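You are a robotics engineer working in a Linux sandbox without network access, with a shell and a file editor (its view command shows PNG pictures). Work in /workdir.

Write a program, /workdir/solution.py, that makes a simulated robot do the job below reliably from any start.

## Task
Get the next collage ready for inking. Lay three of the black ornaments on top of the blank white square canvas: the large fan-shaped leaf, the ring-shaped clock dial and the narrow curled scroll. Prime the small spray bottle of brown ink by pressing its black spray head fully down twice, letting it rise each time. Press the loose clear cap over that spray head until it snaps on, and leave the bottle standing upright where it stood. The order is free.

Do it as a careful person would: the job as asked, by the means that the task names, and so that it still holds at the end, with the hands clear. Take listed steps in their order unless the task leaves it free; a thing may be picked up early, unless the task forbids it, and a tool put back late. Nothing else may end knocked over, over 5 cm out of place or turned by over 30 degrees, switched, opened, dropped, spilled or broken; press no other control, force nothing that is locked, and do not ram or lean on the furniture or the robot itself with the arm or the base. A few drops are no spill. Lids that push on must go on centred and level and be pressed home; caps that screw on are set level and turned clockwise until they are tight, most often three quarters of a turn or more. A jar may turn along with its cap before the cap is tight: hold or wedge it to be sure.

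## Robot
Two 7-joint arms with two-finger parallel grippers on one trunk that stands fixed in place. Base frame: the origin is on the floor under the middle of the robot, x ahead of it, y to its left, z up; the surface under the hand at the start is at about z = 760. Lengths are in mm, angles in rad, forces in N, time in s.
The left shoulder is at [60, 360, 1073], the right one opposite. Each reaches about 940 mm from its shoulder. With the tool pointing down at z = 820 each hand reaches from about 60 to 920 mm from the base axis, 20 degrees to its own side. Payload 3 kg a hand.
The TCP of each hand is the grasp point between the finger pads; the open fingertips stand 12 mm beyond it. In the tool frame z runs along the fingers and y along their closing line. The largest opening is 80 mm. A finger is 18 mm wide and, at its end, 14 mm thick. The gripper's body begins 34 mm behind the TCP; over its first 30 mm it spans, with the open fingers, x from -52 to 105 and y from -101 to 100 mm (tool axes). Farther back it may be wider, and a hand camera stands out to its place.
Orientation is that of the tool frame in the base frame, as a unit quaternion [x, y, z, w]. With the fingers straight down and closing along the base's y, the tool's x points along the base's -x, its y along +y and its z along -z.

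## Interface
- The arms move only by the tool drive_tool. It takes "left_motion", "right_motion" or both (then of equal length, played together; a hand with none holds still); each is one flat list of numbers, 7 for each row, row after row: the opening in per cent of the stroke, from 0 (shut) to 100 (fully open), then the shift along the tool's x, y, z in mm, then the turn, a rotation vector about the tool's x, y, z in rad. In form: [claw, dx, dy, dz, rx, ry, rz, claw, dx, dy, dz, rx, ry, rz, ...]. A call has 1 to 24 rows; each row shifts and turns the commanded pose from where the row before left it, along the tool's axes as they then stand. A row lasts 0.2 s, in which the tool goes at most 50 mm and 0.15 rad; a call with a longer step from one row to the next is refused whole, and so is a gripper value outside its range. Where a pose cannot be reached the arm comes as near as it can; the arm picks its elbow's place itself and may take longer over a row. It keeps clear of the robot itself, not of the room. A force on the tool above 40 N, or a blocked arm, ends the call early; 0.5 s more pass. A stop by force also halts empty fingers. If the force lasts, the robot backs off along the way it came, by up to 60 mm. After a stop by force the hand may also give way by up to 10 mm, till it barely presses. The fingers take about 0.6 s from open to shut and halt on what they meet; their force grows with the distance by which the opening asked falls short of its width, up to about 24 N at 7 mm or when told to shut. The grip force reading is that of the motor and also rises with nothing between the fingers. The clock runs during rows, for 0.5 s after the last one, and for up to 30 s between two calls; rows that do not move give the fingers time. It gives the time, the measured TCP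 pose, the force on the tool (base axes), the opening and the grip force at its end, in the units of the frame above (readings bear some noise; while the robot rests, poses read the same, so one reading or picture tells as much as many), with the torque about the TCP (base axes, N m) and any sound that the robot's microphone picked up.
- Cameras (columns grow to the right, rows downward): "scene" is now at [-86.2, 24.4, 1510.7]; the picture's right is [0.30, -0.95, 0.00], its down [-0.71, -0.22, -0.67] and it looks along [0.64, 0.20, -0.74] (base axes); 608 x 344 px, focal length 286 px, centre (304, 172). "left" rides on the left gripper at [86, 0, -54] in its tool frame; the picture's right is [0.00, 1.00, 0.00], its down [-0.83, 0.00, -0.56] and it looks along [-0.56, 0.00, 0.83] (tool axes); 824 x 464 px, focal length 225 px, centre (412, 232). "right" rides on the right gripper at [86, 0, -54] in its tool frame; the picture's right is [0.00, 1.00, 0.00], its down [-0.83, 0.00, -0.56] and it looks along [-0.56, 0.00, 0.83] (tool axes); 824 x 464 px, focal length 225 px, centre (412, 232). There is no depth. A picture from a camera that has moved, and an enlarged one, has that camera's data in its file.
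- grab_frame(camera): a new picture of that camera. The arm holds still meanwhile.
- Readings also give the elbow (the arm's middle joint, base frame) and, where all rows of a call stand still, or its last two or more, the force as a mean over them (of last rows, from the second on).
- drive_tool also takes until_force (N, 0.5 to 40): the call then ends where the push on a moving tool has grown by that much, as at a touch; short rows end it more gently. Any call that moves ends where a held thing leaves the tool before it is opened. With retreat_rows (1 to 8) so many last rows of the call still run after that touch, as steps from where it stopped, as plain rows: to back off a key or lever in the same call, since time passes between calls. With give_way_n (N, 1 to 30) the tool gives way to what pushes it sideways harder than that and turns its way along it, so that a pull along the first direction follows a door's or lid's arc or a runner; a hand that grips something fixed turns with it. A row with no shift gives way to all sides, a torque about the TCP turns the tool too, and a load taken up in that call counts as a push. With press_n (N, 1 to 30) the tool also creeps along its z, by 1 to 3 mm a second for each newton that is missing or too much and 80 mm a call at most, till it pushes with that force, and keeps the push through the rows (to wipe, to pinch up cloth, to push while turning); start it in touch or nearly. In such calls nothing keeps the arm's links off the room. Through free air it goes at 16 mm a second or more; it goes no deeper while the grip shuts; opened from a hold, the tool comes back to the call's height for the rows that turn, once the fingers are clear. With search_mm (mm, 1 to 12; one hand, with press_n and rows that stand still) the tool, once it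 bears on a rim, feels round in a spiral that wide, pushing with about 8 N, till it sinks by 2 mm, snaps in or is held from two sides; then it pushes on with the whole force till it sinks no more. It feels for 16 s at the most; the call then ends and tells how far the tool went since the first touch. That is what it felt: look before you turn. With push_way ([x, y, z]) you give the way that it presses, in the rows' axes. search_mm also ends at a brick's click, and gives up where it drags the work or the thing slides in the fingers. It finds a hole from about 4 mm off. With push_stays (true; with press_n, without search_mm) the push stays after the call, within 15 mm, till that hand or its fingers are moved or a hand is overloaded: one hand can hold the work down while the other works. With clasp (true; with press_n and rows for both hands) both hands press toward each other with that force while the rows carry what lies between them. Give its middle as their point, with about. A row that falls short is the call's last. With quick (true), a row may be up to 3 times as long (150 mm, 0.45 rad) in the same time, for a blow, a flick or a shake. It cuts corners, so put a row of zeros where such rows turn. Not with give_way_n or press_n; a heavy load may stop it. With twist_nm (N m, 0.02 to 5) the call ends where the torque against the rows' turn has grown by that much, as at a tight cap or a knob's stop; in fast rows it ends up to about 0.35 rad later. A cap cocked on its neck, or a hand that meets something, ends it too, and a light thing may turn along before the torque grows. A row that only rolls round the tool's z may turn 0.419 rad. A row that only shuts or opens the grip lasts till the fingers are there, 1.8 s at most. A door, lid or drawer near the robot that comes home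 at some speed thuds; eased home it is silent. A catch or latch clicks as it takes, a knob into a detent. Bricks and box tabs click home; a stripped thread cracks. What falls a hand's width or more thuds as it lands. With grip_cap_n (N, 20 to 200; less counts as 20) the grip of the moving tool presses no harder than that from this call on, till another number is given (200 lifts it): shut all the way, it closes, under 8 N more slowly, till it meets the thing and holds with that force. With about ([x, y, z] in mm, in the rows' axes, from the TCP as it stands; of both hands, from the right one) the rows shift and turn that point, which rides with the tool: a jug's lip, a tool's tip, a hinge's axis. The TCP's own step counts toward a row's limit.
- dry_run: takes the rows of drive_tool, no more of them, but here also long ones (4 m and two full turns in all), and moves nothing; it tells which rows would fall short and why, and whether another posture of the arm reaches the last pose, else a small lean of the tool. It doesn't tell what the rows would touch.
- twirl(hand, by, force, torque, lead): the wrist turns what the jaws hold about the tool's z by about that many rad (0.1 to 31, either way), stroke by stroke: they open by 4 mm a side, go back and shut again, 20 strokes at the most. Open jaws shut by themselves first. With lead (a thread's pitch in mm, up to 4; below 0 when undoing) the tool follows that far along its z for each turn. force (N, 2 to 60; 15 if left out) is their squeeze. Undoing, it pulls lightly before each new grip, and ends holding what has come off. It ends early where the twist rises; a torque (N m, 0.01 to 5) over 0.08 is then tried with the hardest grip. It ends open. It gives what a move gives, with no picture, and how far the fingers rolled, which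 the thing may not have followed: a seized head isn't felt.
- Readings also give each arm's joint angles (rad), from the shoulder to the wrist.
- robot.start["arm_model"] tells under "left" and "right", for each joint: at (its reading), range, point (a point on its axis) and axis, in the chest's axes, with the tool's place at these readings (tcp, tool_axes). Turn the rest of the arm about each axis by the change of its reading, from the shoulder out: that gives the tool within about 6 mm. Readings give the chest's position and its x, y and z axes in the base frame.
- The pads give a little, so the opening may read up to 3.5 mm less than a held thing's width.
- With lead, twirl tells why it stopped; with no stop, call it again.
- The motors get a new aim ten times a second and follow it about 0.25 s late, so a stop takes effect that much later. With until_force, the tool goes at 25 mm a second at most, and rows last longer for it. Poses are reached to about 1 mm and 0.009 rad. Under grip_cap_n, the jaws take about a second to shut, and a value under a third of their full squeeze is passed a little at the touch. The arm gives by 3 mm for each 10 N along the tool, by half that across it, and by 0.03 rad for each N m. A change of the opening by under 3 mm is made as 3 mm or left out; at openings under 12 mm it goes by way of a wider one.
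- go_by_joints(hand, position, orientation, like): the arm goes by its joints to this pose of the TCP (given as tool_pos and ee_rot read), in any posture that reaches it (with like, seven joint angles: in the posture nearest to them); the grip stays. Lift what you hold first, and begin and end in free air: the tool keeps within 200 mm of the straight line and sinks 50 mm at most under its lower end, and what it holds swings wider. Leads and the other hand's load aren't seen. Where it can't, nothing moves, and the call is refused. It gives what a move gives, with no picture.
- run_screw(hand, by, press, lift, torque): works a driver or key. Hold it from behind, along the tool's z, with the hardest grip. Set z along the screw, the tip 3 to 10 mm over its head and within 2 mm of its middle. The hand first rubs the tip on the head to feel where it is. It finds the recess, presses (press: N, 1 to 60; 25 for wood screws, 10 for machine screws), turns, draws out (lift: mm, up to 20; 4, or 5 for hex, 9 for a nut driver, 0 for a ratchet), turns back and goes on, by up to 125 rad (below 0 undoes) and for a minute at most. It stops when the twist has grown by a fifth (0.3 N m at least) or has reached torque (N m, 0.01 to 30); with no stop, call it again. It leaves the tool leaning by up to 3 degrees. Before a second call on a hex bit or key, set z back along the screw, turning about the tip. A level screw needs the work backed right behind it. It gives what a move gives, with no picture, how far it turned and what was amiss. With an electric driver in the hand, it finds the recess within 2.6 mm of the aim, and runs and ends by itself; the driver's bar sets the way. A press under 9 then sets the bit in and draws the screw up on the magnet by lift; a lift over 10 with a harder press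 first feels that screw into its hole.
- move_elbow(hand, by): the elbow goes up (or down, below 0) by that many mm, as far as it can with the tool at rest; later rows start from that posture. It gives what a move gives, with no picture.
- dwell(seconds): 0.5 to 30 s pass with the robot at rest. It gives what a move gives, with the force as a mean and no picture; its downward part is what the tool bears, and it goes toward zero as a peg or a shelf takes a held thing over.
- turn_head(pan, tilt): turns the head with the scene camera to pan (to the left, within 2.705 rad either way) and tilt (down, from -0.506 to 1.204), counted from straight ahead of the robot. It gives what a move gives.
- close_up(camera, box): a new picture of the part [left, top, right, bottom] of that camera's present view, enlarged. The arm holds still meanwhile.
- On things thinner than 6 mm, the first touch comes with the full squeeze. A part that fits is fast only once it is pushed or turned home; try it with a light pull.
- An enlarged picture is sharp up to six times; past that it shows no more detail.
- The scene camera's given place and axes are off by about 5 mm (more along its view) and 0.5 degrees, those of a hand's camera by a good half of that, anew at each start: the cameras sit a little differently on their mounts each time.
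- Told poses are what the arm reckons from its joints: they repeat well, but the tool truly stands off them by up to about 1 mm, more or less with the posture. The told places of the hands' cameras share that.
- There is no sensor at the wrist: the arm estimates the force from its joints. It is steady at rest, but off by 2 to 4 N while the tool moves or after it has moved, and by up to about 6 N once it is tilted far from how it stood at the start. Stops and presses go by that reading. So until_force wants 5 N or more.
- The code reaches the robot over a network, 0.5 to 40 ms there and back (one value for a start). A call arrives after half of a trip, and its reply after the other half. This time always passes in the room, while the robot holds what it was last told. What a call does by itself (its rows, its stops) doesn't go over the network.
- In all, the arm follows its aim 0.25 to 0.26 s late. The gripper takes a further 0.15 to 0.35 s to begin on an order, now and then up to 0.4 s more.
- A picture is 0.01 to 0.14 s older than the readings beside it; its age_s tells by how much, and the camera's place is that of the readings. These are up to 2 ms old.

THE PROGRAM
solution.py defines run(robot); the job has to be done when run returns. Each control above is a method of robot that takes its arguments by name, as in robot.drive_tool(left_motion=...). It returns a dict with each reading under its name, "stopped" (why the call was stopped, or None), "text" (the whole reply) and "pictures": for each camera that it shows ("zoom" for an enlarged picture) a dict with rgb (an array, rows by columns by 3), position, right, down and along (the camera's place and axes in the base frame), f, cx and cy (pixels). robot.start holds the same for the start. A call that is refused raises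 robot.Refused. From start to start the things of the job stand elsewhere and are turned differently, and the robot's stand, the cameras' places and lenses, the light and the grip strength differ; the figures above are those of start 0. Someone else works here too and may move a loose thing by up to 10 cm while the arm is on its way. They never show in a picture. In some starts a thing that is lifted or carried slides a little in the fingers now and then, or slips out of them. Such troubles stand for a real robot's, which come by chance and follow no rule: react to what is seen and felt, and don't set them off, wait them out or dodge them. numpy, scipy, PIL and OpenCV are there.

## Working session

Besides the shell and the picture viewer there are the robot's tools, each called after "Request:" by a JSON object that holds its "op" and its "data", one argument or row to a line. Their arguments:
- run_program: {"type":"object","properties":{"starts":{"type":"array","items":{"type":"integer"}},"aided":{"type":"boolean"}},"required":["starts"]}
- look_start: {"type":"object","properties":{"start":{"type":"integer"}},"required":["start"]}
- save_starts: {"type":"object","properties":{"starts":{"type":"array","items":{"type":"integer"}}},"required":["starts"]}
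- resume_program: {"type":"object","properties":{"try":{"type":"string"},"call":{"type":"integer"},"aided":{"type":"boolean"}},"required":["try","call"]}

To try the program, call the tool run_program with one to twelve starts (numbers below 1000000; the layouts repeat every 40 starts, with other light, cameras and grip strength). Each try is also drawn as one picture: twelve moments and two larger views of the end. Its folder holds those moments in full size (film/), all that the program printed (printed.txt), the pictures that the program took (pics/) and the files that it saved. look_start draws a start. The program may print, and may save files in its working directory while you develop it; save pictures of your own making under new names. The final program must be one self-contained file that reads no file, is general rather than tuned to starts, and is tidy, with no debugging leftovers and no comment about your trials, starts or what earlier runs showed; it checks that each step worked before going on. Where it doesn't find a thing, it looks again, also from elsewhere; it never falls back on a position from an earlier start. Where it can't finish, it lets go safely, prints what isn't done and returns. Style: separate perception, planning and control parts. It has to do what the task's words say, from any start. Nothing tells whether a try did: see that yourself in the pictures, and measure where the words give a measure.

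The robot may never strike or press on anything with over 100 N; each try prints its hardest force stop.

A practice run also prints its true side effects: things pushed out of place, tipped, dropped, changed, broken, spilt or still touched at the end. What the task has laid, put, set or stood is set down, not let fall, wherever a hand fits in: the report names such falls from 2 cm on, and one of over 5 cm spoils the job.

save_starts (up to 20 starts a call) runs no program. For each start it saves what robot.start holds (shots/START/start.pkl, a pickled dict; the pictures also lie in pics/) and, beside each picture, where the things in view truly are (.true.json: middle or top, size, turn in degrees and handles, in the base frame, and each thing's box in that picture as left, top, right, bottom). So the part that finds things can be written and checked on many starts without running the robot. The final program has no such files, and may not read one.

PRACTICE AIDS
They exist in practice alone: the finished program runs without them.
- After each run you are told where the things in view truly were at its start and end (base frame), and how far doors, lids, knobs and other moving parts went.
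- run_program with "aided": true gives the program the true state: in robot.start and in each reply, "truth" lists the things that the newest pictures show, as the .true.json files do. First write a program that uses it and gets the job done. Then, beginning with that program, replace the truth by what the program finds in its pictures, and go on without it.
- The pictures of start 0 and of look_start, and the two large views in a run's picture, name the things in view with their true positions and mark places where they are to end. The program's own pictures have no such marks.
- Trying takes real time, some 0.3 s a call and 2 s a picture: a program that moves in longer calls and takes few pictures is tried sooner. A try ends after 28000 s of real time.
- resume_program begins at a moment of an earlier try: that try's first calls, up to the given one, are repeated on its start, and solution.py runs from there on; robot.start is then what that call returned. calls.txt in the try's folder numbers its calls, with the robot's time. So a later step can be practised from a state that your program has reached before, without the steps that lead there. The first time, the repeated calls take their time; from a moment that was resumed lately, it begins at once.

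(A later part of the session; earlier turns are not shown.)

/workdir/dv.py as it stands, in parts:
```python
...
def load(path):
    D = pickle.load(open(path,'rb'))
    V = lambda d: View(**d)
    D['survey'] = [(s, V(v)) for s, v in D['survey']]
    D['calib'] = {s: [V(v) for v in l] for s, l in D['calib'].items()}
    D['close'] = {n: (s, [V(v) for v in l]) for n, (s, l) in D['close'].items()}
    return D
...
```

View /workdir/v/s36.png

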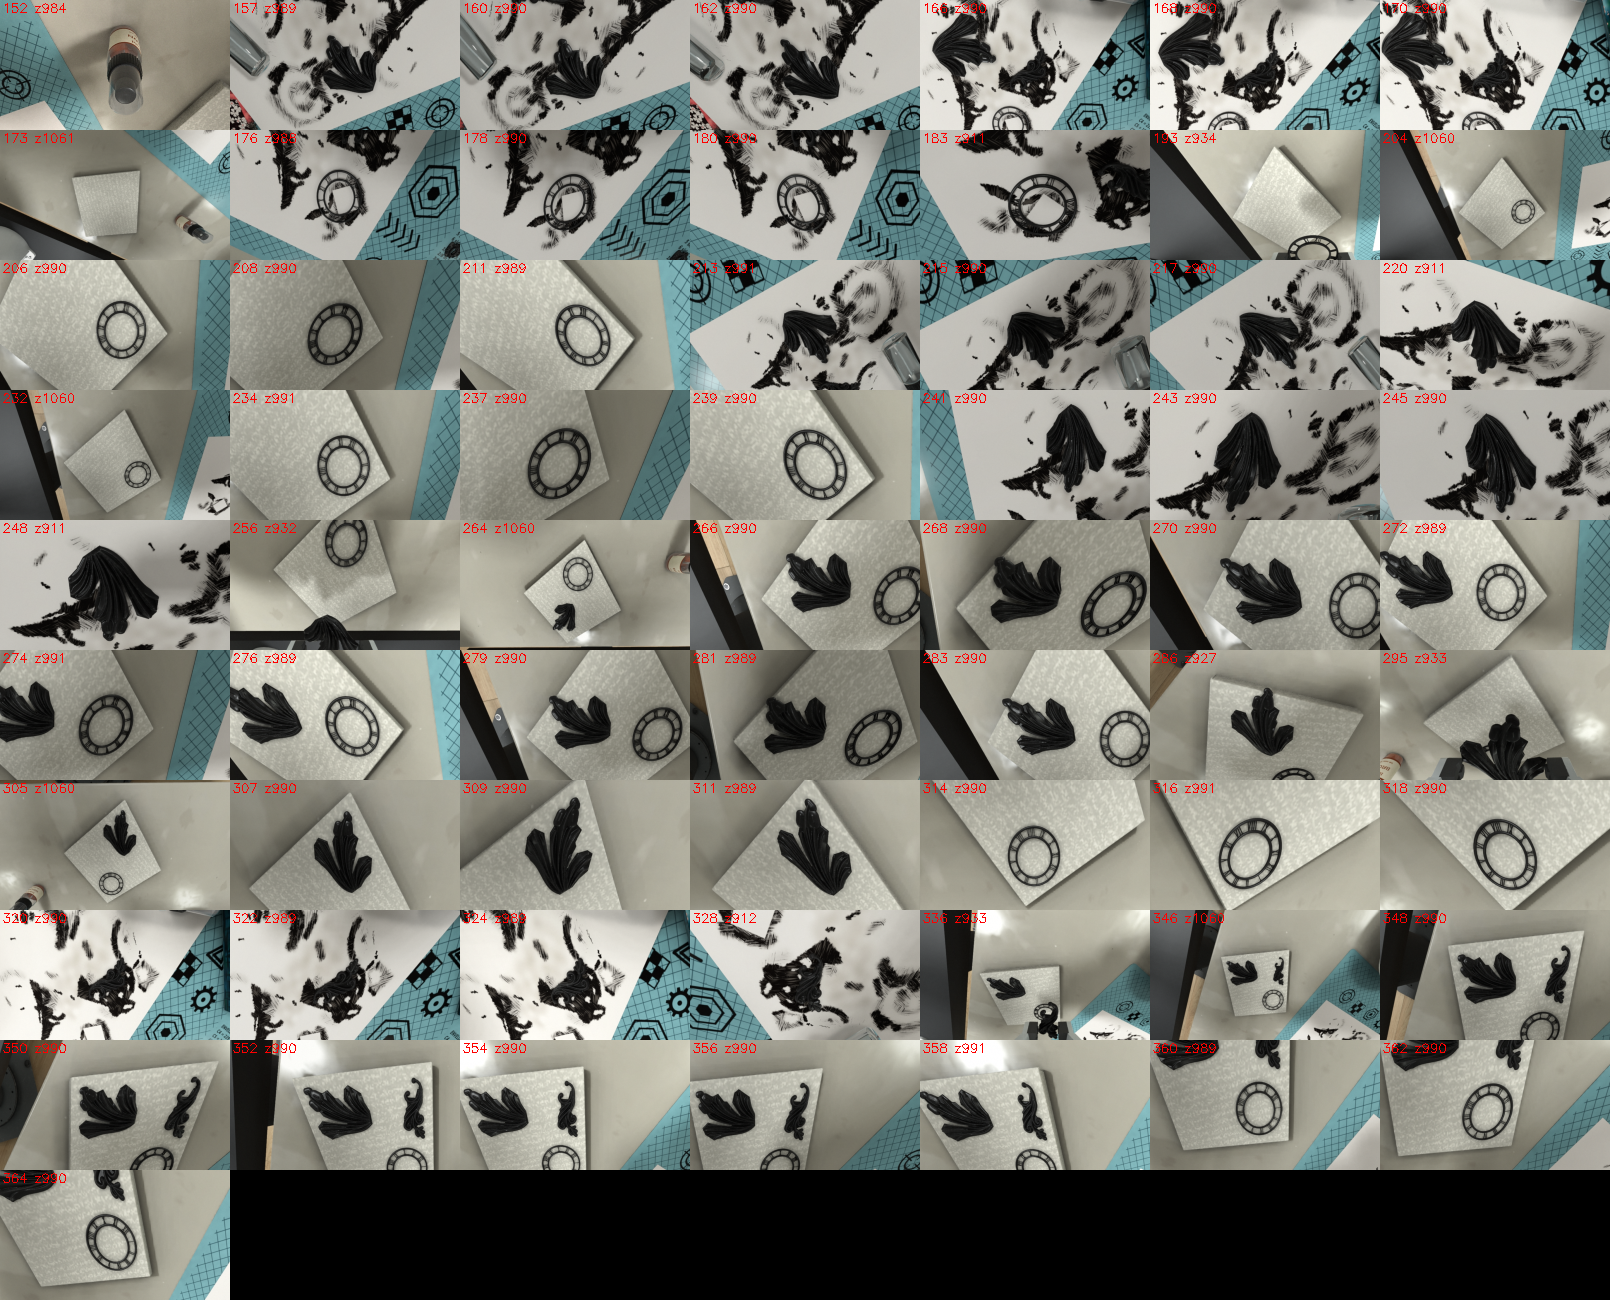

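```bash
cd /workdir && sed -n '98,400p' p/5_job.py | grep -v '#DEV$'
```

```text
class BottleJob:
    """Primes the bottle and caps it."""

    def __init__(self, scout):
        self.scout = scout
        self.bottle = self.cap = None
        self.strokes, self.cap_is_on = 0, False

    def find_bottle(self):
        self.bottle = self.scout.find("bottle", self.bottle)

    def reach_over(self, top):
        """Brings the shut fingers just above something on the bottle's axis. Returns the pose that touches it."""
        self.find_bottle()
        arm = self.scout.arm
        contact = Pose(at_height(self.bottle, top + TIP), arm.pose.yaw)
        arm.jaws(0.0)
        arm.travel(contact.at_z(CLEAR_Z))
        if not self.scout.still_there("bottle", self.bottle, 4.0):
            raise Trouble("the bottle was moved")
        arm.settle(contact.raised(3.0))
        return contact

    def prime(self):
        contact = self.reach_over(HEAD_Z)
        while self.strokes < 2:
            self.stroke(contact)
        self.scout.arm.withdraw()

    def stroke(self, contact):
        """Presses the spray head down until it gives no further, and lets it rise."""
        arm = self.scout.arm
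        unloaded, trace = arm.push, []

        def bottomed():
            trace.append((contact.point[2] - arm.pose.point[2], arm.push - unloaded))
            return (len(trace) > 2 and trace[-1][0] > HEAD_TRAVEL - 1.2
                    and trace[-1][0] - trace[-3][0] < 0.3 and trace[-1][1] - trace[-3][1] > 3.5)

        arm.press(bottomed, unloaded, limit=32.0)
        travel, force = trace[-1]
        arm.ease_off(unloaded)
        arm.go(contact.raised(7.0), pace=4.0, rest=3)
        if force < 5.0 or not HEAD_TRAVEL - 2.0 < travel < HEAD_TRAVEL + 3.0:
            raise Trouble("the spray head did not go down as it should")
        self.strokes += 1
        arm.settle(contact.raised(3.0))

    def put_cap_on(self):
        if self.strokes < 2:
            raise Missing("the bottle is not primed")
        if not self.cap_is_on:
            self.find_bottle()
            self.cap = self.scout.find("cap", self.cap, around=self.bottle)
            self.fit(self.pick_cap())
        if not any(arm.heard("snap") for arm in self.scout.arms.values()):
            self.press_cap_home()
        if not self.scout.still_there("bottle", self.bottle, 10.0):
            self.find_bottle()

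    def pick_cap(self):
        arm = self.scout.arm_for(self.cap, self.bottle)
        grasp = plan_cap_pick(arm.side, self.cap, self.bottle)
        arm.jaws(2 * CAP_RADIUS + 26.0)
        arm.travel(grasp.raised(70.0))
        if not self.scout.still_there("cap", self.cap, 4.0):
            raise Trouble("the cap was moved")
        arm.settle(grasp.raised(24.0), within=1.0)
        if arm.feel(grasp, pace=5.0):
            raise Trouble("something is in the way at the cap")
        arm.settle(grasp)
        if not arm.shut_on(2 * CAP_RADIUS):
            arm.jaws(2 * CAP_RADIUS + 26.0)
            raise Trouble("the cap is not in the fingers")
        return HeldCap(arm, self.cap)

    def fit(self, cap):
        arm = cap.arm
        for _ in range(3):
            cap.spigot = self.bottle
            arm.travel(cap.pose_at(-50.0), TABLE_Z + 160.0)
            if self.scout.still_there("bottle", self.bottle, 4.0):
                break
            self.find_bottle()
        cap.slide_on()
        self.cap_is_on = True
        arm.jaws(2 * CAP_RADIUS + 24.0)
        arm.withdraw()

    def press_cap_home(self):
        """Presses on the top of a cap that sits on the bottle but has not snapped."""
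        contact = self.reach_over(SPIGOT_Z + CAP_HEIGHT)
        arm = self.scout.arm
        unloaded = arm.push
        arm.feel(contact.raised(-10.0))
        arm.press(lambda: arm.heard("snap"), unloaded, limit=35.0)
        arm.ease_off(unloaded)
        arm.withdraw()
        if not arm.heard("snap"):
            raise Trouble("the cap does not snap on")


class CollageJob:
    """Lays the ornaments on the canvas."""

    def __init__(self, scout, bottle_job):
        self.scout, self.bottle_job = scout, bottle_job
        self.canvas, self.ornaments, self.last_seen = None, {}, {}
        self.failed_picks = {shape: [] for shape in SHAPES}
        self.fallen, self.reviewed = set(), False

    @property
    def bottle(self):
        return self.bottle_job.bottle

    def find(self, shape):
        self.ornaments.pop(shape, None)
        self.ornaments[shape] = self.scout.find(shape.name, self.last_seen.get(shape))
        self.last_seen[shape] = self.ornaments[shape].centre

    def review(self, held=None):
        """Finds the canvas anew, and the ornaments that were last seen on it."""
        old = self.canvas
        self.canvas = self.scout.find("canvas", None if old is None else old.centre)
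        for shape, place in list(self.last_seen.items()):
            if old is not None and shape is not held and old.margin(place) > -20.0:
                self.last_seen[shape] = place + self.canvas.centre - old.centre
                try:
                    self.find(shape)
                except Missing:
                    del self.last_seen[shape]
        self.reviewed = held is None

    def others(self, shape):
        """The things that an ornament, and the fingers that hold it, have to keep clear of."""
        return [ornament for other, ornament in self.ornaments.items() if other is not shape] + self.scout.dishes

    def is_laid(self, shape):
        return (self.reviewed and shape in self.ornaments and shape not in self.fallen
                and lies_well(self.ornaments[shape], self.canvas, self.others(shape)))

    def lay(self, shape):
        if not self.reviewed:
            self.review()
        self.find(shape)
        if not self.is_laid(shape):
            self.move(self.ornaments[shape])
            self.review()
        if not self.is_laid(shape):
            raise Trouble(f"the {shape.name} does not lie flat on the canvas")

    def move(self, ornament):
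        shape = ornament.shape
        self.reviewed = False
        pick = plan_pick(ornament, self.canvas, self.others(shape), self.bottle,
                         self.failed_picks[shape], self.scout.at_work)
        sheet = self.scout.find("paper") if may_be_caught(ornament, self.canvas) else None
        arm = self.scout.use(pick.side)
        self.grip(arm, ornament, pick)
        del self.ornaments[shape]
        try:
            if sheet is not None and sheet.margin(ornament.rim).max() > 0.0:
                self.slide_off(arm, ornament, pick, sheet)
            arm.go(within_reach(arm.side, arm.pose.at_z(arm.taken.point[2] + 25.0)), pace=6.0)
            if not arm.holds:
                raise Trouble(f"the {shape.name} is not in the fingers")
            self.set_down(arm, shape, pick)
        except Trouble:
            if not arm.holds:
                self.fallen.add(shape)
                self.failed_picks[shape].append(pick)
                self.last_seen[shape] = at_height(arm.pose.point, TABLE_Z + 3.0)
            raise
        self.fallen.discard(shape)

    def grip(self, arm, ornament, pick):
        """Sets the fingertips on the surface beside the ornament and closes them on its edge."""
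        shape, depth = ornament.shape, tip_depth(pick.pitch)
        arm.jaws(pick.opening)
        arm.travel(pick.pose.raised(85.0))
        again = Evidence(shape, [arm.look(square(ornament.centre, 50.0))], ornament.centre, 50.0).refine(ornament)
        shift = at_height(again.centre - ornament.centre, 0.0)
        if again.match < 0.55 * ornament.match or np.linalg.norm(shift) > 4.0:
            raise Trouble(f"the {shape.name} was moved")
        on_canvas = self.canvas.margin(ornament.centre) > 0.0
        ground = Canvas.TOP if on_canvas else TABLE_Z + 1.0
        pose = pick.pose.moved(shift)
        arm.settle(pose.raised(12.0), within=1.0)
        arm.feel(pose.at_z(ground + depth + (0.6 if on_canvas else -5.0)))
        beside = arm.pose.point[2] < max(ground + depth + 3.3, pose.point[2] + 2.0)
        if not (beside and arm.pinch(pick.width)):
            self.failed_picks[shape].append(pick)
            arm.jaws(pick.opening)
            raise Trouble(f"the fingers do not close on the {shape.name}")

    def slide_off(self, arm, ring, pick, sheet):
        """Slides a ring that is caught in the sheet off its edge, while the other hand holds the sheet down."""
        helper, taken = self.scout.other_arm, arm.taken
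        holds = plan_holds(helper.side, pick, sheet, ring, self.others(ring.shape), self.bottle)
        hold = next((hold for hold in holds[::4] if helper.can_come_to(hold.pose)), None)
        if hold is None and ring.covered is None:
            return
        try:
            if hold is None:
                raise Trouble("there is no place to hold the paper down")
            helper.hold_down(hold.pose)
            beyond = within_reach(arm.side, taken.moved(at_height(hold.slide, 24.0)))
            arm.go(taken.raised(8.0), beyond, pace=4.0, rest=2)
            held = locate_held_ring(ring.shape, arm.look(square(arm.pose.point, 55.0)), arm.pose)
            if held.covered is not None and held.match > ring.shape.least:
                raise Trouble(f"the {ring.shape.name} stays caught in the paper")
        except Trouble:
            arm.follow([arm.pose.at_z(taken.point[2])], 2.0, until_force=5.0)
            arm.jaws(arm.width + 12.0)
            raise
        finally:
            helper.leave()

    def carry(self, arm, shape, pick):
        """Brings the held ornament over a free place on the canvas. Returns the pose that lays it there."""
        pose = plan_place(pick, self.canvas, self.others(shape), self.bottle)[1]
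        arm.travel(within_reach(arm.side, pose.raised(90.0)), plan_carry_height(arm.side, arm.pose, pose, self.bottle))
        return pose

    def set_down(self, arm, shape, pick):
        """Lets go with the fingertips just short of the canvas, so that they do not press on it."""
        pose = self.carry(arm, shape, pick)
        view = arm.look(square(self.canvas.centre, 110.0))
        if not (canvas_shows(view, self.canvas) > 0.25
                and is_blank(view, self.canvas, pose.place(pick.rim), arm.pose.place(pick.rim))):
            self.review(held=shape)
            pose = self.carry(arm, shape, pick)
        arm.go(pose.raised(20.0), pace=25.0)
        arm.settle(pose.raised(14.0), within=0.7)
        arm.follow([pose.raised(2.8)], 2.0, until_force=5.0)
        arm.jaws(max(arm.width, pick.width - 2.0) + 8.0)
        self.last_seen[shape] = at_height(pose.place(pick.rim).mean(axis=0), Canvas.TOP + 2.0)
        arm.withdraw()


def attempt(scout, step, *arguments):
    """Repeats a step until it works. Returns the last trouble, or None."""
    for _ in range(5):
        try:
            step(*arguments)
            return None
        except Trouble as error:
            trouble = error
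        scout.arm.recover()
        if isinstance(trouble, Missing):
            break
    return trouble


def run(robot):
    scout = Scout(robot)
    bottle = BottleJob(scout)
    collage = CollageJob(scout, bottle)
    troubles = {"looking over the table": attempt(scout, scout.survey),
                "priming the bottle": attempt(scout, bottle.prime),
                "capping the bottle": attempt(scout, bottle.put_cap_on)}
    for shape in SHAPES[1:]:
        attempt(scout, collage.find, shape)
    for shape in 3 * SHAPES:
        step = f"laying the {shape.name}"
        if collage.is_laid(shape):
            troubles[step] = None
        elif not isinstance(troubles.get(step), Missing):
            troubles[step] = attempt(scout, collage.lay, shape)
    troubles["clearing the hands"] = attempt(scout, scout.arm.park)
    for step, trouble in troubles.items():
        if trouble:
            print(f"Not done: {step} ({trouble})")
```

```bash
cd /workdir && python - <<'EOF'
import cv2, numpy as np
a=[cv2.imread(f'v/{n}.png') for n in ('s35','s37')]
cv2.imwrite('v/b.png',np.vstack(a))
from lib import *
# per try: number of looks just before a grip (camera about 911-927 high, after the bottle job) and of looks in the carry
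for d in sorted(glob.glob('runs/05[34]_*')):
    files=sorted(glob.glob(d+'/pics/*_zoom.png'),key=lambda f:int(os.path.basename(f).split('_')[0]))
    out=[]
    for f in files:
        j=json.load(open(f[:-4]+'.json')); z=j['position'][2]
        if z<980: out.append('%s:%.0f'%(os.path.basename(f).split('_')[0],z))
    print(d,' '.join(out))
EOF
```

```text
runs/053_start33 113:909 123:977 130:930 192:911 203:933 234:910 243:932 274:909 282:933 314:911 322:932
runs/053_start34 006:980 116:910 122:977 128:929 184:912 194:933 221:911 230:934 261:910 269:932
runs/053_start35 113:908 122:977 132:929 154:929 169:929 235:911 243:932 269:911 278:935 309:913 318:934
runs/053_start36 006:980 028:979 111:909 119:978 125:930 183:911 193:934 220:911 248:911 256:932 286:927 295:933 328:912 336:933
runs/053_start37 006:980 117:910 126:977 132:929 160:929 217:911 226:934 252:910 262:934 293:911 300:933
runs/053_start38 006:980 115:909 122:976 128:930 191:912 200:934 225:911 235:934 267:910 277:935 308:912 315:935
runs/053_start39 108:909 120:976 126:929 197:912 205:933 231:910 241:935 273:910 283:932
runs/054_start1003 111:910 118:978 125:929 192:912 202:935 228:911 238:932 270:913 280:935
runs/054_start2017 006:980 028:980 114:910 125:977 130:929 194:912 202:932 227:911 235:933 270:911 280:933
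runs/054_start3029 028:979 116:910 126:977 132:930 199:911 209:932 236:910 246:932 281:910 291:932
```

View /workdir/v/s33.png

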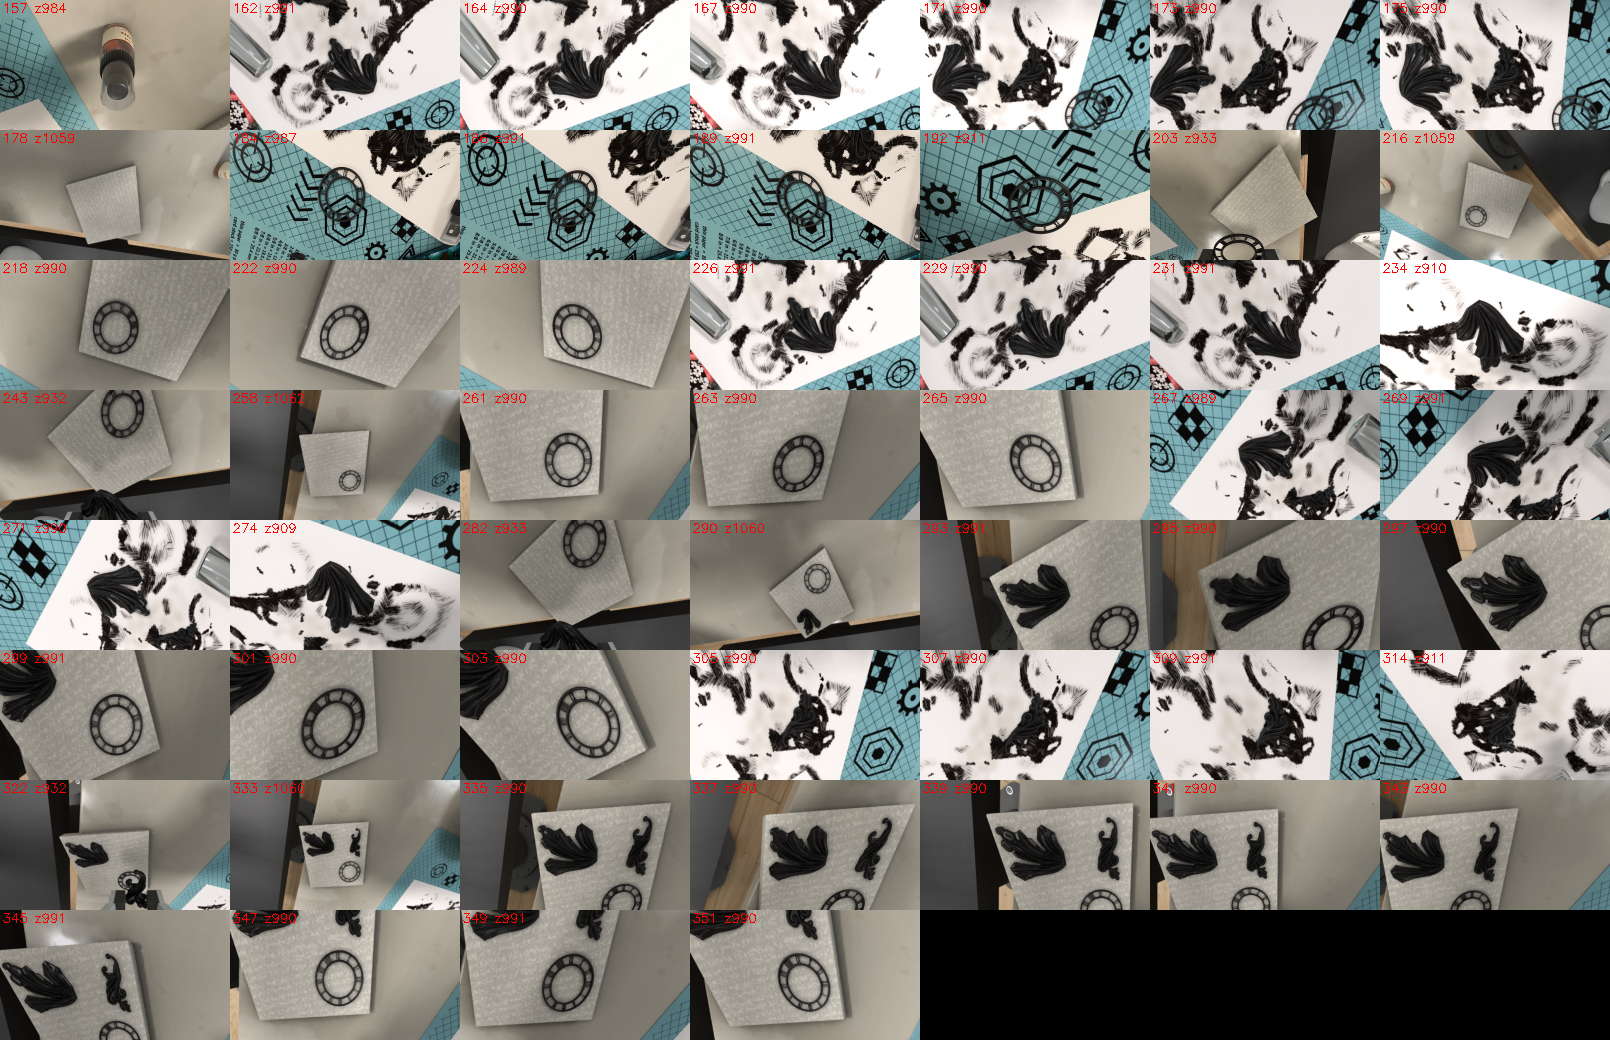

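View /workdir/v/s38.png

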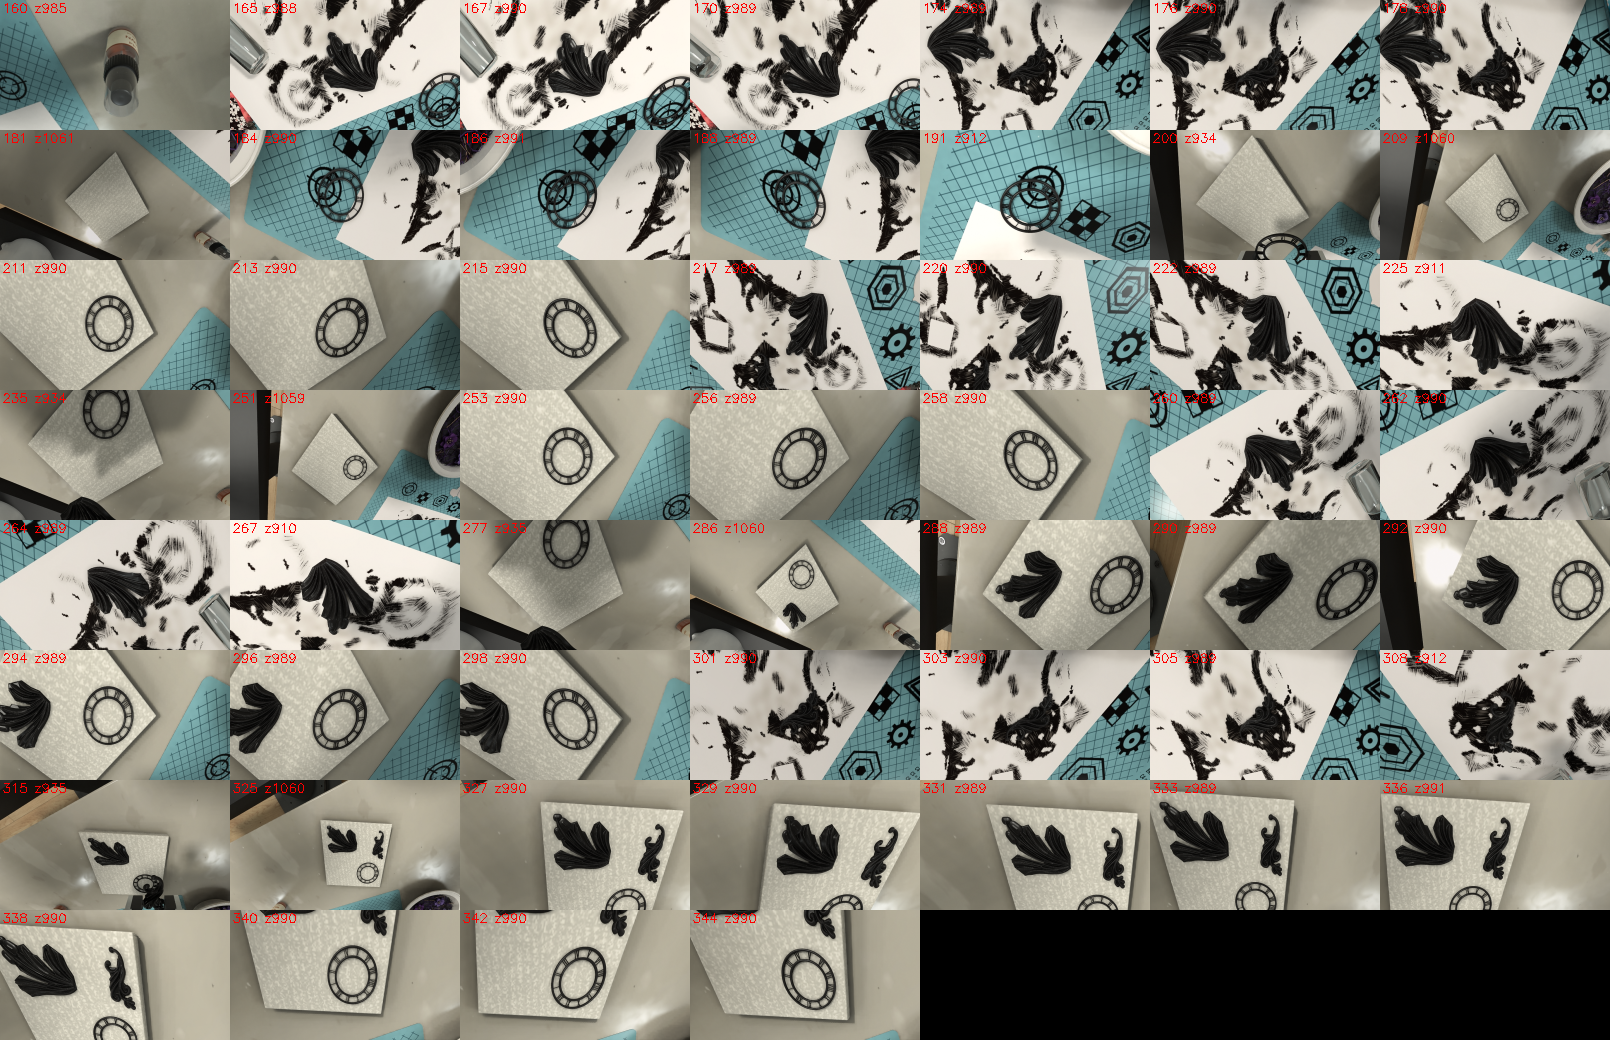

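```bash
cd /workdir && cp solution.py final_run053.py && sed -n '1,330p' p/4_ctl.py | grep -n "" | sed -n '1,330p' | cut -d: -f2- | awk '/def recover/,/def park/' ; awk '/def settle/,/def feel/' p/4_ctl.py; awk '/def follow/,/def go\(/' p/4_ctl.py; cat xb.sh; ls x | tail; grep -n close_up runs/053_start33/calls.txt | wc -l; ls runs/053_start33/pics | grep zoom.png | wc -l
```

```text
    def recover(self):
        """Gets clear after a trouble. What the hand still holds is set down where it was taken."""
        for _ in range(4):
            with suppress(Trouble):
                self.withdraw()
                if self.holds:
                    self.straighten()
                    self.travel(self.taken.raised(20.0))
                    self.feel(self.taken.raised(1.5), force=5.0)
                    self.jaws(self.width + 12.0)
                    self.withdraw()
                return

    def hold_down(self, pose):
        """Comes in along the fingers and presses their shut tips on the table."""
        self.jaws(0.0)
        self.travel(backed_off(pose))
        self.go(pose.raised(12.0), pace=30.0, rest=1)
        unloaded = self.push
        self.feel(pose.raised(-6.0))
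        self.press(lambda: False, unloaded, limit=16.0, pace=2.0)

    def leave(self):
        self.go(self.pose.raised(12.0), pace=6.0)
        self.go(backed_off(self.pose))
        self.park()

    def park(self):
    def settle(self, goal, within=0.5):
        for _ in range(4):
            if np.linalg.norm(self.pose.point - goal.point) < within:
                return
            self.go(goal, pace=15.0, rest=1)
        if np.linalg.norm(self.pose.point - goal.point) > 3.0:
            raise Trouble(f"the {self.side} arm does not get to its goal")

    def feel(self, goal, force=6.0, pace=2.0):
    def follow(self, goals, pace, rest=0, **options):
        """Moves in straight lines, pace mm to a row, and rests for some rows. Returns why it stopped, or None."""
        for _ in range(8):
            stopped = self.drive(self.steps_through(goals, pace) + [np.zeros(6)] * rest, **options)
            if not false_alarm(self.readings):
                break
            distances = [np.linalg.norm(goal.point - self.pose.point) for goal in goals]
            goals = goals[np.argmin(distances):] if goals else goals
        return stopped

    def go(self, *goals, pace=45.0, rest=0):
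#!/bin/bash
cd /workdir; cat p/[1-5]_*.py p/9_dev.py x/head.py x/$1.py > solution.py; python -m py_compile solution.py
g2.py
g3.py
h1.py
h2.py
head.py
post.py
press.py
spike.py
stuck.py
two.py
76
76
```

```bash
cd /workdir && for s in 33 38; do python - $s <<'EOF'
import sys,glob,os
d='runs/053_start'+sys.argv[1]
calls=[l.split() for l in open(d+'/calls.txt')]
cu=[c for c in calls if c[3]=='close_up']
fs=sorted(int(os.path.basename(f).split('_')[0]) for f in glob.glob(d+'/pics/*_zoom.png'))
n={'33':243,'38':235}[sys.argv[1]]
k=int(cu[fs.index(n)][0]); print(d,'call',k)
print(' | '.join(' '.join(c) for c in calls[k-10:k+18]))
EOF
done; cat p/9_dev.py | head -70
```

```text
runs/053_start33 call 208
199 322.3 s drive_tool | 200 322.3 s close_up | 201 324.1 s drive_tool | 202 326.2 s drive_tool | 203 327.5 s drive_tool | 204 328.9 s drive_tool | 205 329.8 s drive_tool | 206 331.3 s drive_tool | 207 336.6 s drive_tool | 208 336.6 s close_up | 209 338.6 s drive_tool | 210 339.7 s drive_tool | 211 341.6 s drive_tool | 212 342.7 s drive_tool | 213 348.6 s drive_tool | 214 351.6 s drive_tool | 215 352.9 s drive_tool | 216 354.0 s drive_tool | 217 355.4 s drive_tool | 218 356.3 s drive_tool | 219 360.8 s go_by_joints | 220 364.3 s drive_tool | 221 364.3 s close_up | 222 367.0 s drive_tool | 223 367.1 s close_up | 224 369.2 s drive_tool | 225 369.2 s close_up | 226 371.4 s drive_tool
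runs/053_start38 call 202
193 284.6 s close_up | 194 286.3 s drive_tool | 195 288.5 s drive_tool | 196 289.6 s drive_tool | 197 290.7 s drive_tool | 198 291.6 s drive_tool | 199 292.7 s drive_tool | 200 294.2 s drive_tool | 201 298.2 s drive_tool | 202 298.2 s close_up | 203 299.8 s drive_tool | 204 300.5 s drive_tool | 205 301.6 s drive_tool | 206 302.8 s drive_tool | 207 303.7 s drive_tool | 208 307.9 s drive_tool | 209 310.4 s drive_tool | 210 311.5 s drive_tool | 211 312.6 s drive_tool | 212 313.9 s drive_tool | 213 314.8 s drive_tool | 214 319.3 s go_by_joints | 215 322.2 s drive_tool | 216 322.2 s close_up | 217 325.1 s drive_tool | 218 325.1 s close_up | 219 327.3 s drive_tool | 220 327.3 s close_up


import pickle, time
np.set_printoptions(precision=2, suppress=True, legacy='1.25')
LOG = open('log.txt', 'w'); STATE = {'t': 0.0, 'truth': {}, 'views': []}
JOB = ('acanthus leaf ornament', 'blank canvas', 'clock dial ornament', 'scroll ornament', 'brown ink mister', 'brown ink mister clear overcap')
def fmt(x):
    if isinstance(x, (float, np.floating)): return f'{x:.2f}'
    if isinstance(x, np.ndarray) and x.ndim == 0: return f'{float(x):.2f}'
    if isinstance(x, (tuple, list, np.ndarray)): return '(' + ' '.join(fmt(v) for v in x).replace('.00', '') + ')'
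    return str(x)
def log(*a): print(f"{STATE['t']:.0f}", *map(fmt, a), file=LOG, flush=True)
def absorb(r):
    for t in r.get('truth') or []:
        old = STATE['truth'].get(t['name'])
        if old and 'centre' in t and np.linalg.norm(np.subtract(t['centre'], old['centre'])) > 4 and t['name'] in JOB:
            log('   [truth]', t['name'], old['centre'], '->', t['centre'], t.get('tilt'))
        STATE['truth'][t['name']] = t
def note(arm):
    r = arm.readings; STATE['t'] = r['time_s']; STATE['pose'] = (arm.side, arm.pose.point, arm.pose.axes)
    extra = [l[:150] for l in r['text'].split('\n') if 'reach' in l or l.startswith('heard')]
    if extra or (r['stopped'] and 'as much as was asked' not in r['stopped']): log('   !!', arm.side, r[arm.side + '_tool_pos'], r['stopped'], extra)
    import re
    m = re.search(r'limit at (\d+) N', r['stopped'] or '')
    if m and int(m.group(1)) > 300: raise SystemError('blow-up')
def keep(reply, view):
    absorb(reply); STATE['views'].append(dict(position=view.position, axes=view.axes, focal=view.focal, centre=view.centre, t=STATE['t'], pose=STATE.get('pose')))
    pickle.dump(STATE['views'], open('views.pkl', 'wb'))
    return view
def true(name):
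    for n, t in STATE['truth'].items():
        if n == name or (name in n and 'ornament' in n): return ('true', t['centre'], t.get('yaw'), t.get('tilt'))
    return ''
def finish(): log('end', STATE.get('swivel'))
```

```bash
cd /workdir && awk '/    def drive\(/,/    def steps_through/' p/4_ctl.py | head -60; awk '/^def false_alarm/,/^class /' p/4_ctl.py | head -20; cat > solution.py <<'EOF'
def run(robot):
    print(robot.start["text"][:1400])
EOF
python - <<'EOF'
import glob,os
d='runs/053_start36'
calls=[l.split() for l in open(d+'/calls.txt')]
cu=[c for c in calls if c[3]=='close_up']
fs=sorted(int(os.path.basename(f).split('_')[0]) for f in glob.glob(d+'/pics/*_zoom.png'))
k=int(cu[fs.index(220)][0]); print(' | '.join(' '.join(c) for c in calls[k-1:k+12]))
EOF
```

```text
    def drive(self, steps, **options):
        """Plays steps (shift and turn in the tool's axes). Returns why they were cut short, or None."""
        for first in range(0, len(steps), 24):
            rows = [float(v) for step in steps[first:first + 24] for v in (100 * self.opening / STROKE, *step)]
            try:
                self.readings = self.robot.drive_tool(**{f"{self.side}_motion": rows}, **options)
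            except self.robot.Refused as refusal:
                raise Trouble(f"a move was refused: {refusal}") from refusal
            self.sounds += [line for line in self.readings["text"].splitlines() if line.startswith("heard")]
            note(self)  #DEV
            if self.readings["stopped"]:
                return self.readings["stopped"]
        return None

    def steps_through(self, goals, pace):
def false_alarm(readings):
    """Whether a move was stopped for a thing that left a hand, although the hand still grips it."""
    reason = readings["stopped"] or ""
    hands = [side for side in SIGNS if f"{side} hand" in reason]
    return "left the tool" in reason and all(grips_something(readings, side) for side in hands)


class Arm:
189 284.6 s close_up | 190 286.4 s drive_tool | 191 288.6 s drive_tool | 192 289.9 s drive_tool | 193 291.4 s drive_tool | 194 292.3 s drive_tool | 195 293.8 s drive_tool | 196 295.5 s drive_tool | 197 296.6 s drive_tool | 198 297.6 s drive_tool | 199 300.3 s drive_tool | 200 300.4 s close_up | 201 303.1 s drive_tool
```

Request:
{"op": "resume_program", "data": {
  "try": "053_start33",
  "call": 211
}}

```text
start 33: the program ran to its end; ended at 342 s after 0 calls; force stops 0; side effects: leaf ornament is still touched; picture: runs/055_start33/film.png
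truly, at the start (base frame, mm): acanthus leaf ornament middle [682.0, 72.0, 764.0], turned -90.0 degrees; blank canvas middle [295.0, 103.0, 768.0], turned -157.0 degrees; clock dial ornament middle [667.0, -94.0, 762.0], turned 93.0 degrees; scroll ornament middle [700.0, -8.0, 763.0], turned -90.0 degrees; brown ink mister pump collar middle [420.0, -120.0, 806.0], turned -90.0 degrees; teal ink mister spray head middle [580.0, -430.0, 859.0], slid to -0.0 (shut 0.0, open 5.0); teal ink mister clear overcap middle [580.0, -430.0, 856.0], turned -90.0 degrees; teal ink mister pump collar middle [580.0, -430.0, 806.0], turned -90.0 degrees; teal ink mister middle [580.0, -430.0, 797.0], turned -90.0 degrees; paper violet middle [615.0, 278.0, 789.0], turned -90.0 degrees; paper violet middle [558.0, 292.0, 789.0], turned -90.0 degrees; paint-stained paper sheet middle [684.0, 30.0, 762.0], its own corners [[532.0, 130.0, 761.0], [540.0, -80.0, 761.0], [828.0, -64.0, 778.0], [829.0, 141.0, 765.0]], 100% lying open; stout mushroom cut-out middle [709.0, 219.0, 761.0], turned -90.0 degrees; felt wax dauber middle [550.0, -530.0, 793.0], turned -90.0 degrees; tall mushroom cut-out middle [734.0, 224.0, 761.0], turned -90.0 degrees; paper violet middle [593.0, 322.0, 789.0], turned -90.0 degrees
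truly, at the end (base frame, mm): acanthus leaf ornament middle [242.0, 122.0, 918.0], turned 149.0 degrees; blank canvas middle [295.0, 103.0, 768.0], turned -157.0 degrees; clock dial ornament middle [342.0, 86.0, 778.0], turned 96.0 degrees; scroll ornament middle [704.0, -8.0, 763.0], turned -89.0 degrees; brown ink mister pump collar middle [419.0, -121.0, 806.0], turned -91.0 degrees; brown ink mister middle [419.0, -121.0, 797.0], turned -91.0 degrees; paper violet middle [558.0, 292.0, 789.0], turned -90.0 degrees; paper violet middle [556.0, 348.0, 789.0], turned -90.0 degrees; paper violet middle [593.0, 322.0, 789.0], turned -90.0 degrees; paper violet middle [615.0, 278.0, 789.0], turned -90.0 degrees; trinket dish middle [593.0, 322.0, 782.0], turned -90.0 degrees; pressed sisal pad middle [593.0, 322.0, 774.0], turned -90.0 degrees
truly, parts that move: teal ink mister spray head slides from 0 (shut) to 5 (open) mm: -0 at the start, -0 to -0 on the way, -0 at the end; water mister spray head slides from 0 (shut) to 5 (open) mm: -0 at the start, -0 to -0 on the way, -0 at the end
time_s: 341.6
left_tool_pos: [246.8, 119.8, 929.2]
left_ee_rot: [0.996, -0.09, -0.007, 0.002]
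left_ft_force: [1.0, 1.3, 1.1]
left_ft_torque: [-0.35, 0.04, 0.14]
left_width: 62.5
left_gripper_force: 20.4
left_joint angles: [-1.443, 0.766, 2.171, 2.937, -0.806, 0.894, -1.852]
left_elbow: [151.0, 535.0, 1333.0]
right_tool_pos: [198.8, -678.8, 1104.1]
right_ee_rot: [0.479, 0.878, -0.003, 0.0]
right_ft_force: [0.6, 0.5, 1.7]
right_ft_torque: [-0.08, 0.02, 0.03]
right_width: 64.2
right_gripper_force: 0.0
right_joint angles: [-2.859, 1.452, 2.231, 2.494, -0.96, 1.847, 0.763]
right_elbow: [-217.1, -507.9, 1161.0]
left joints allow a turn about the tool's z of: [1.92, -4.363]
chest position: [0.1, -0.1, 1073.0]
chest axes: [[1.0, 0.0, -0.0001], [0.0, 1.0, 0.0001], [0.0001, -0.0001, 1.0]]
head pan, tilt: [0.026, 1.028]
stops so far: 1
```

Request:
{"op": "resume_program", "data": {
  "try": "053_start38",
  "call": 206
}}

```text
start 38: the program ran to its end; ended at 303 s after 0 calls; force stops 0; side effects: leaf ornament is still touched; picture: runs/056_start38/film.png
truly, at the start (base frame, mm): acanthus leaf ornament middle [682.0, 122.0, 764.0], turned -90.0 degrees; blank canvas middle [356.0, 207.0, 768.0], turned 157.0 degrees; clock dial ornament middle [580.0, 199.0, 763.0], turned 8.0 degrees; scroll ornament middle [700.0, 42.0, 763.0], turned -90.0 degrees; brown ink mister spray head middle [420.0, -70.0, 859.0], slid to -0.0 (shut 0.0, open 5.0); brown ink mister pump collar middle [420.0, -70.0, 806.0], turned -90.0 degrees; teal ink mister spray head middle [580.0, -380.0, 859.0], slid to -0.0 (shut 0.0, open 5.0); teal ink mister clear overcap middle [580.0, -380.0, 856.0], turned -90.0 degrees; brown ink mister clear overcap middle [390.0, -170.0, 775.0], turned -90.0 degrees; teal ink mister pump collar middle [580.0, -380.0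, 806.0], turned -90.0 degrees; brown ink mister middle [420.0, -70.0, 797.0], turned -90.0 degrees; teal ink mister middle [580.0, -380.0, 797.0], turned -90.0 degrees; filigree diamond ornament middle [650.0, -210.0, 762.0], turned -90.0 degrees; paper violet middle [558.0, 342.0, 789.0], turned -90.0 degrees; keyhole ornament middle [650.0, -150.0, 763.0], turned -90.0 degrees; paper violet middle [616.0, 328.0, 789.0], turned -90.0 degrees
truly, at the end (base frame, mm): acanthus leaf ornament middle [305.0, 190.0, 919.0], turned -170.0 degrees; blank canvas middle [356.0, 207.0, 768.0], turned 157.0 degrees; clock dial ornament middle [403.0, 225.0, 778.0], turned 9.0 degrees; scroll ornament middle [701.0, 42.0, 763.0], turned -90.0 degrees; brown ink mister spray head middle [416.0, -72.0, 859.0], slid to -0.0 (shut 0.0, open 5.0); brown ink mister pump collar middle [416.0, -72.0, 806.0], turned -90.0 degrees; brown ink mister clear overcap middle [416.0, -72.0, 856.0], turned -90.0 degrees; brown ink mister middle [416.0, -72.0, 797.0], turned -90.0 degrees; paper violet middle [558.0, 342.0, 789.0], turned -90.0 degrees; paper violet middle [556.0, 398.0, 789.0], turned -90.0 degrees; paper violet middle [616.0, 328.0, 789.0], turned -90.0 degrees; paper violet middle [593.0, 371.0, 789.0], turned -90.0 degrees; trinket dish middle [593.0, 371.0, 782.0], turned -90.0 degrees; pressed sisal pad middle [593.0, 371.0, 774.0], turned -90.0 degrees; paper violet middle [604.0, 416.0, 789.0], turned -90.0 degrees; paper violet middle [639.0, 376.0, 789.0], turned -90.0 degrees
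truly, parts that move: brown ink mister spray head slides from 0 (shut) to 5 (open) mm: -0 at the start, -0 to 5 on the way, -0 at the end; teal ink mister spray head slides from 0 (shut) to 5 (open) mm: -0 at the start, -0 to -0 on the way, -0 at the end; water mister spray head slides from 0 (shut) to 5 (open) mm: -0 at the start, -0 to -0 on the way, -0 at the end
time_s: 302.8
left_tool_pos: [310.9, 192.1, 929.8]
left_ee_rot: [0.966, 0.259, -0.001, 0.0]
left_ft_force: [0.9, -1.4, -1.3]
left_ft_torque: [0.08, 0.24, -0.23]
left_width: 62.3
left_gripper_force: 31.2
left_joint angles: [-1.796, 0.759, 2.208, 2.951, -0.796, 0.883, -1.471]
left_elbow: [84.1, 552.0, 1336.0]
right_tool_pos: [198.9, -679.1, 1100.3]
right_ee_rot: [0.479, 0.878, 0.0, -0.002]
right_ft_force: [0.1, -0.9, -1.5]
right_ft_torque: [0.12, 0.08, 0.14]
right_width: 46.4
right_gripper_force: 0.1
right_joint angles: [-0.911, -0.67, -0.216, 2.604, -0.145, 1.203, -0.03]
right_elbow: [-36.0, -266.0, 1370.9]
left joints allow a turn about the tool's z of: [2.094, -3.84]
chest position: [0.0, -0.2, 1073.0]
chest axes: [[1.0, 0.0001, -0.0001], [-0.0001, 1.0, 0.0002], [0.0001, -0.0002, 1.0]]
head pan, tilt: [0.035, 0.808]
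stops so far: 1
```

```bash
cd /workdir && cat > solution.py <<'EOF'
def run(robot):
    print(robot.start["stopped"])
    print("\n".join(l for l in robot.start["text"].splitlines() if not l.startswith(("right", "chest", "head pan"))))
EOF
awk '/    def go\(/,/    def settle/' p/4_ctl.py
```

```text
    def go(self, *goals, pace=45.0, rest=0):
        stopped = self.follow(goals, pace, rest)
        if stopped:
            raise Trouble(f"the {self.side} arm was stopped: {stopped}")
        if goals and np.linalg.norm(self.pose.point - goals[-1].point) > 25.0:
            raise Trouble(f"the {self.side} arm does not get to its goal")

    def can_come_to(self, pose):
        """Whether the arm could come in along its fingers to a pose, clear of the other arm."""
        poses = [self.pose, *plan_route(self.side, self.pose, backed_off(pose))[::3], backed_off(pose), pose]
        rows = [float(v) for a, b in zip(poses, poses[1:]) for v in (0.0, *a.step_to(b))]
        return "fall short" not in self.robot.dry_run(**{f"{self.side}_motion": rows})["text"]

    def straighten(self):
        """Brings an elbow that has wandered far aside back over the arm, before a joint comes to its end."""
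        like = plain_posture(self.side, self.pose)
        STATE['swivel'] = max(STATE.get('swivel', 0), abs(self.read("joint angles") - like)[[0, 2]].max())  #DEV
        if abs(self.read("joint angles") - like)[[0, 2]].max() > 1.3:
            log('straighten', self.side, self.pose.point, self.read("joint angles"))  #DEV
            self.follow([self.pose.at_z(max(self.pose.point[2], CLEAR_Z + 70.0))], 45.0)
            with suppress(self.robot.Refused):
                self.readings = self.robot.go_by_joints(hand=self.side, position=self.read("tool_pos").tolist(),
                                                        orientation=self.read("ee_rot").tolist(), like=like.tolist())
            log('   ->', self.pose.point, self.read("joint angles"))  #DEV

    def travel(self, goal, height=CLEAR_Z):
        """Rises to the height, crosses the table and comes down to the goal."""
        if not self.holds:
            self.straighten()
        start = self.pose
        start = start.at_z(max(start.point[2], height))
        self.go(start, *plan_route(self.side, start, goal.at_z(max(goal.point[2], height))), goal, rest=2)

    def settle(self, goal, within=0.5):
```

Request:
{"op": "resume_program", "data": {
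  "try": "053_start33",
  "call": 209
}}

```text
start 33: the program ran to its end; ended at 339 s after 0 calls; force stops 0; side effects: leaf ornament is still touched; picture: runs/057_start33/film.png
truly, at the start (base frame, mm): acanthus leaf ornament middle [682.0, 72.0, 764.0], turned -90.0 degrees; blank canvas middle [295.0, 103.0, 768.0], turned -157.0 degrees; clock dial ornament middle [667.0, -94.0, 762.0], turned 93.0 degrees; scroll ornament middle [700.0, -8.0, 763.0], turned -90.0 degrees; brown ink mister pump collar middle [420.0, -120.0, 806.0], turned -90.0 degrees; teal ink mister spray head middle [580.0, -430.0, 859.0], slid to -0.0 (shut 0.0, open 5.0); teal ink mister clear overcap middle [580.0, -430.0, 856.0], turned -90.0 degrees; teal ink mister pump collar middle [580.0, -430.0, 806.0], turned -90.0 degrees; teal ink mister middle [580.0, -430.0, 797.0], turned -90.0 degrees; paper violet middle [615.0, 278.0, 789.0], turned -90.0 degrees; paper violet middle [558.0, 292.0, 789.0], turned -90.0 degrees; paint-stained paper sheet middle [684.0, 30.0, 762.0], its own corners [[532.0, 130.0, 761.0], [540.0, -80.0, 761.0], [828.0, -64.0, 778.0], [829.0, 141.0, 765.0]], 100% lying open; stout mushroom cut-out middle [709.0, 219.0, 761.0], turned -90.0 degrees; felt wax dauber middle [550.0, -530.0, 793.0], turned -90.0 degrees; tall mushroom cut-out middle [734.0, 224.0, 761.0], turned -90.0 degrees; paper violet middle [593.0, 322.0, 789.0], turned -90.0 degrees
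truly, at the end (base frame, mm): acanthus leaf ornament middle [242.0, 123.0, 804.0], turned 149.0 degrees; blank canvas middle [295.0, 103.0, 768.0], turned -157.0 degrees; clock dial ornament middle [342.0, 86.0, 778.0], turned 96.0 degrees; scroll ornament middle [704.0, -8.0, 763.0], turned -89.0 degrees; brown ink mister pump collar middle [419.0, -121.0, 806.0], turned -91.0 degrees; brown ink mister middle [419.0, -121.0, 797.0], turned -91.0 degrees; paper violet middle [558.0, 292.0, 789.0], turned -90.0 degrees; paper violet middle [556.0, 348.0, 789.0], turned -90.0 degrees; paper violet middle [593.0, 322.0, 789.0], turned -90.0 degrees; trinket dish middle [593.0, 322.0, 782.0], turned -90.0 degrees; paper violet middle [615.0, 278.0, 789.0], turned -90.0 degrees; pressed sisal pad middle [593.0, 322.0, 774.0], turned -90.0 degrees; paper violet middle [604.0, 366.0, 789.0], turned -90.0 degrees; paper violet middle [639.0, 326.0, 789.0], turned -90.0 degrees
truly, parts that move: teal ink mister spray head slides from 0 (shut) to 5 (open) mm: -0 at the start, -0 to -0 on the way, -0 at the end; water mister spray head slides from 0 (shut) to 5 (open) mm: -0 at the start, -0 to -0 on the way, -0 at the end
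stopped in row 3 (left hand): the arm was blocked (arm near the robot's body); the commanded pose is now the measured one
time_s: 338.6
left_tool_pos: [246.8, 121.0, 815.0]
left_ee_rot: [0.996, -0.089, -0.005, 0.001]
left_ft_force: [0.9, 1.5, -0.6]
left_ft_torque: [-0.42, 0.03, 0.01]
left_width: 62.5
left_gripper_force: 20.4
left_joint angles: [-0.777, 0.12, 1.494, 2.976, -0.604, 0.199, -2.007]
left_elbow: [149.0, 332.0, 1386.0]
left joints allow a turn about the tool's z of: [0.0, -4.363]
stops so far: 1
stopped in row 3 (left hand): the arm was blocked (arm near the robot's body); the commanded pose is now the measured one
```

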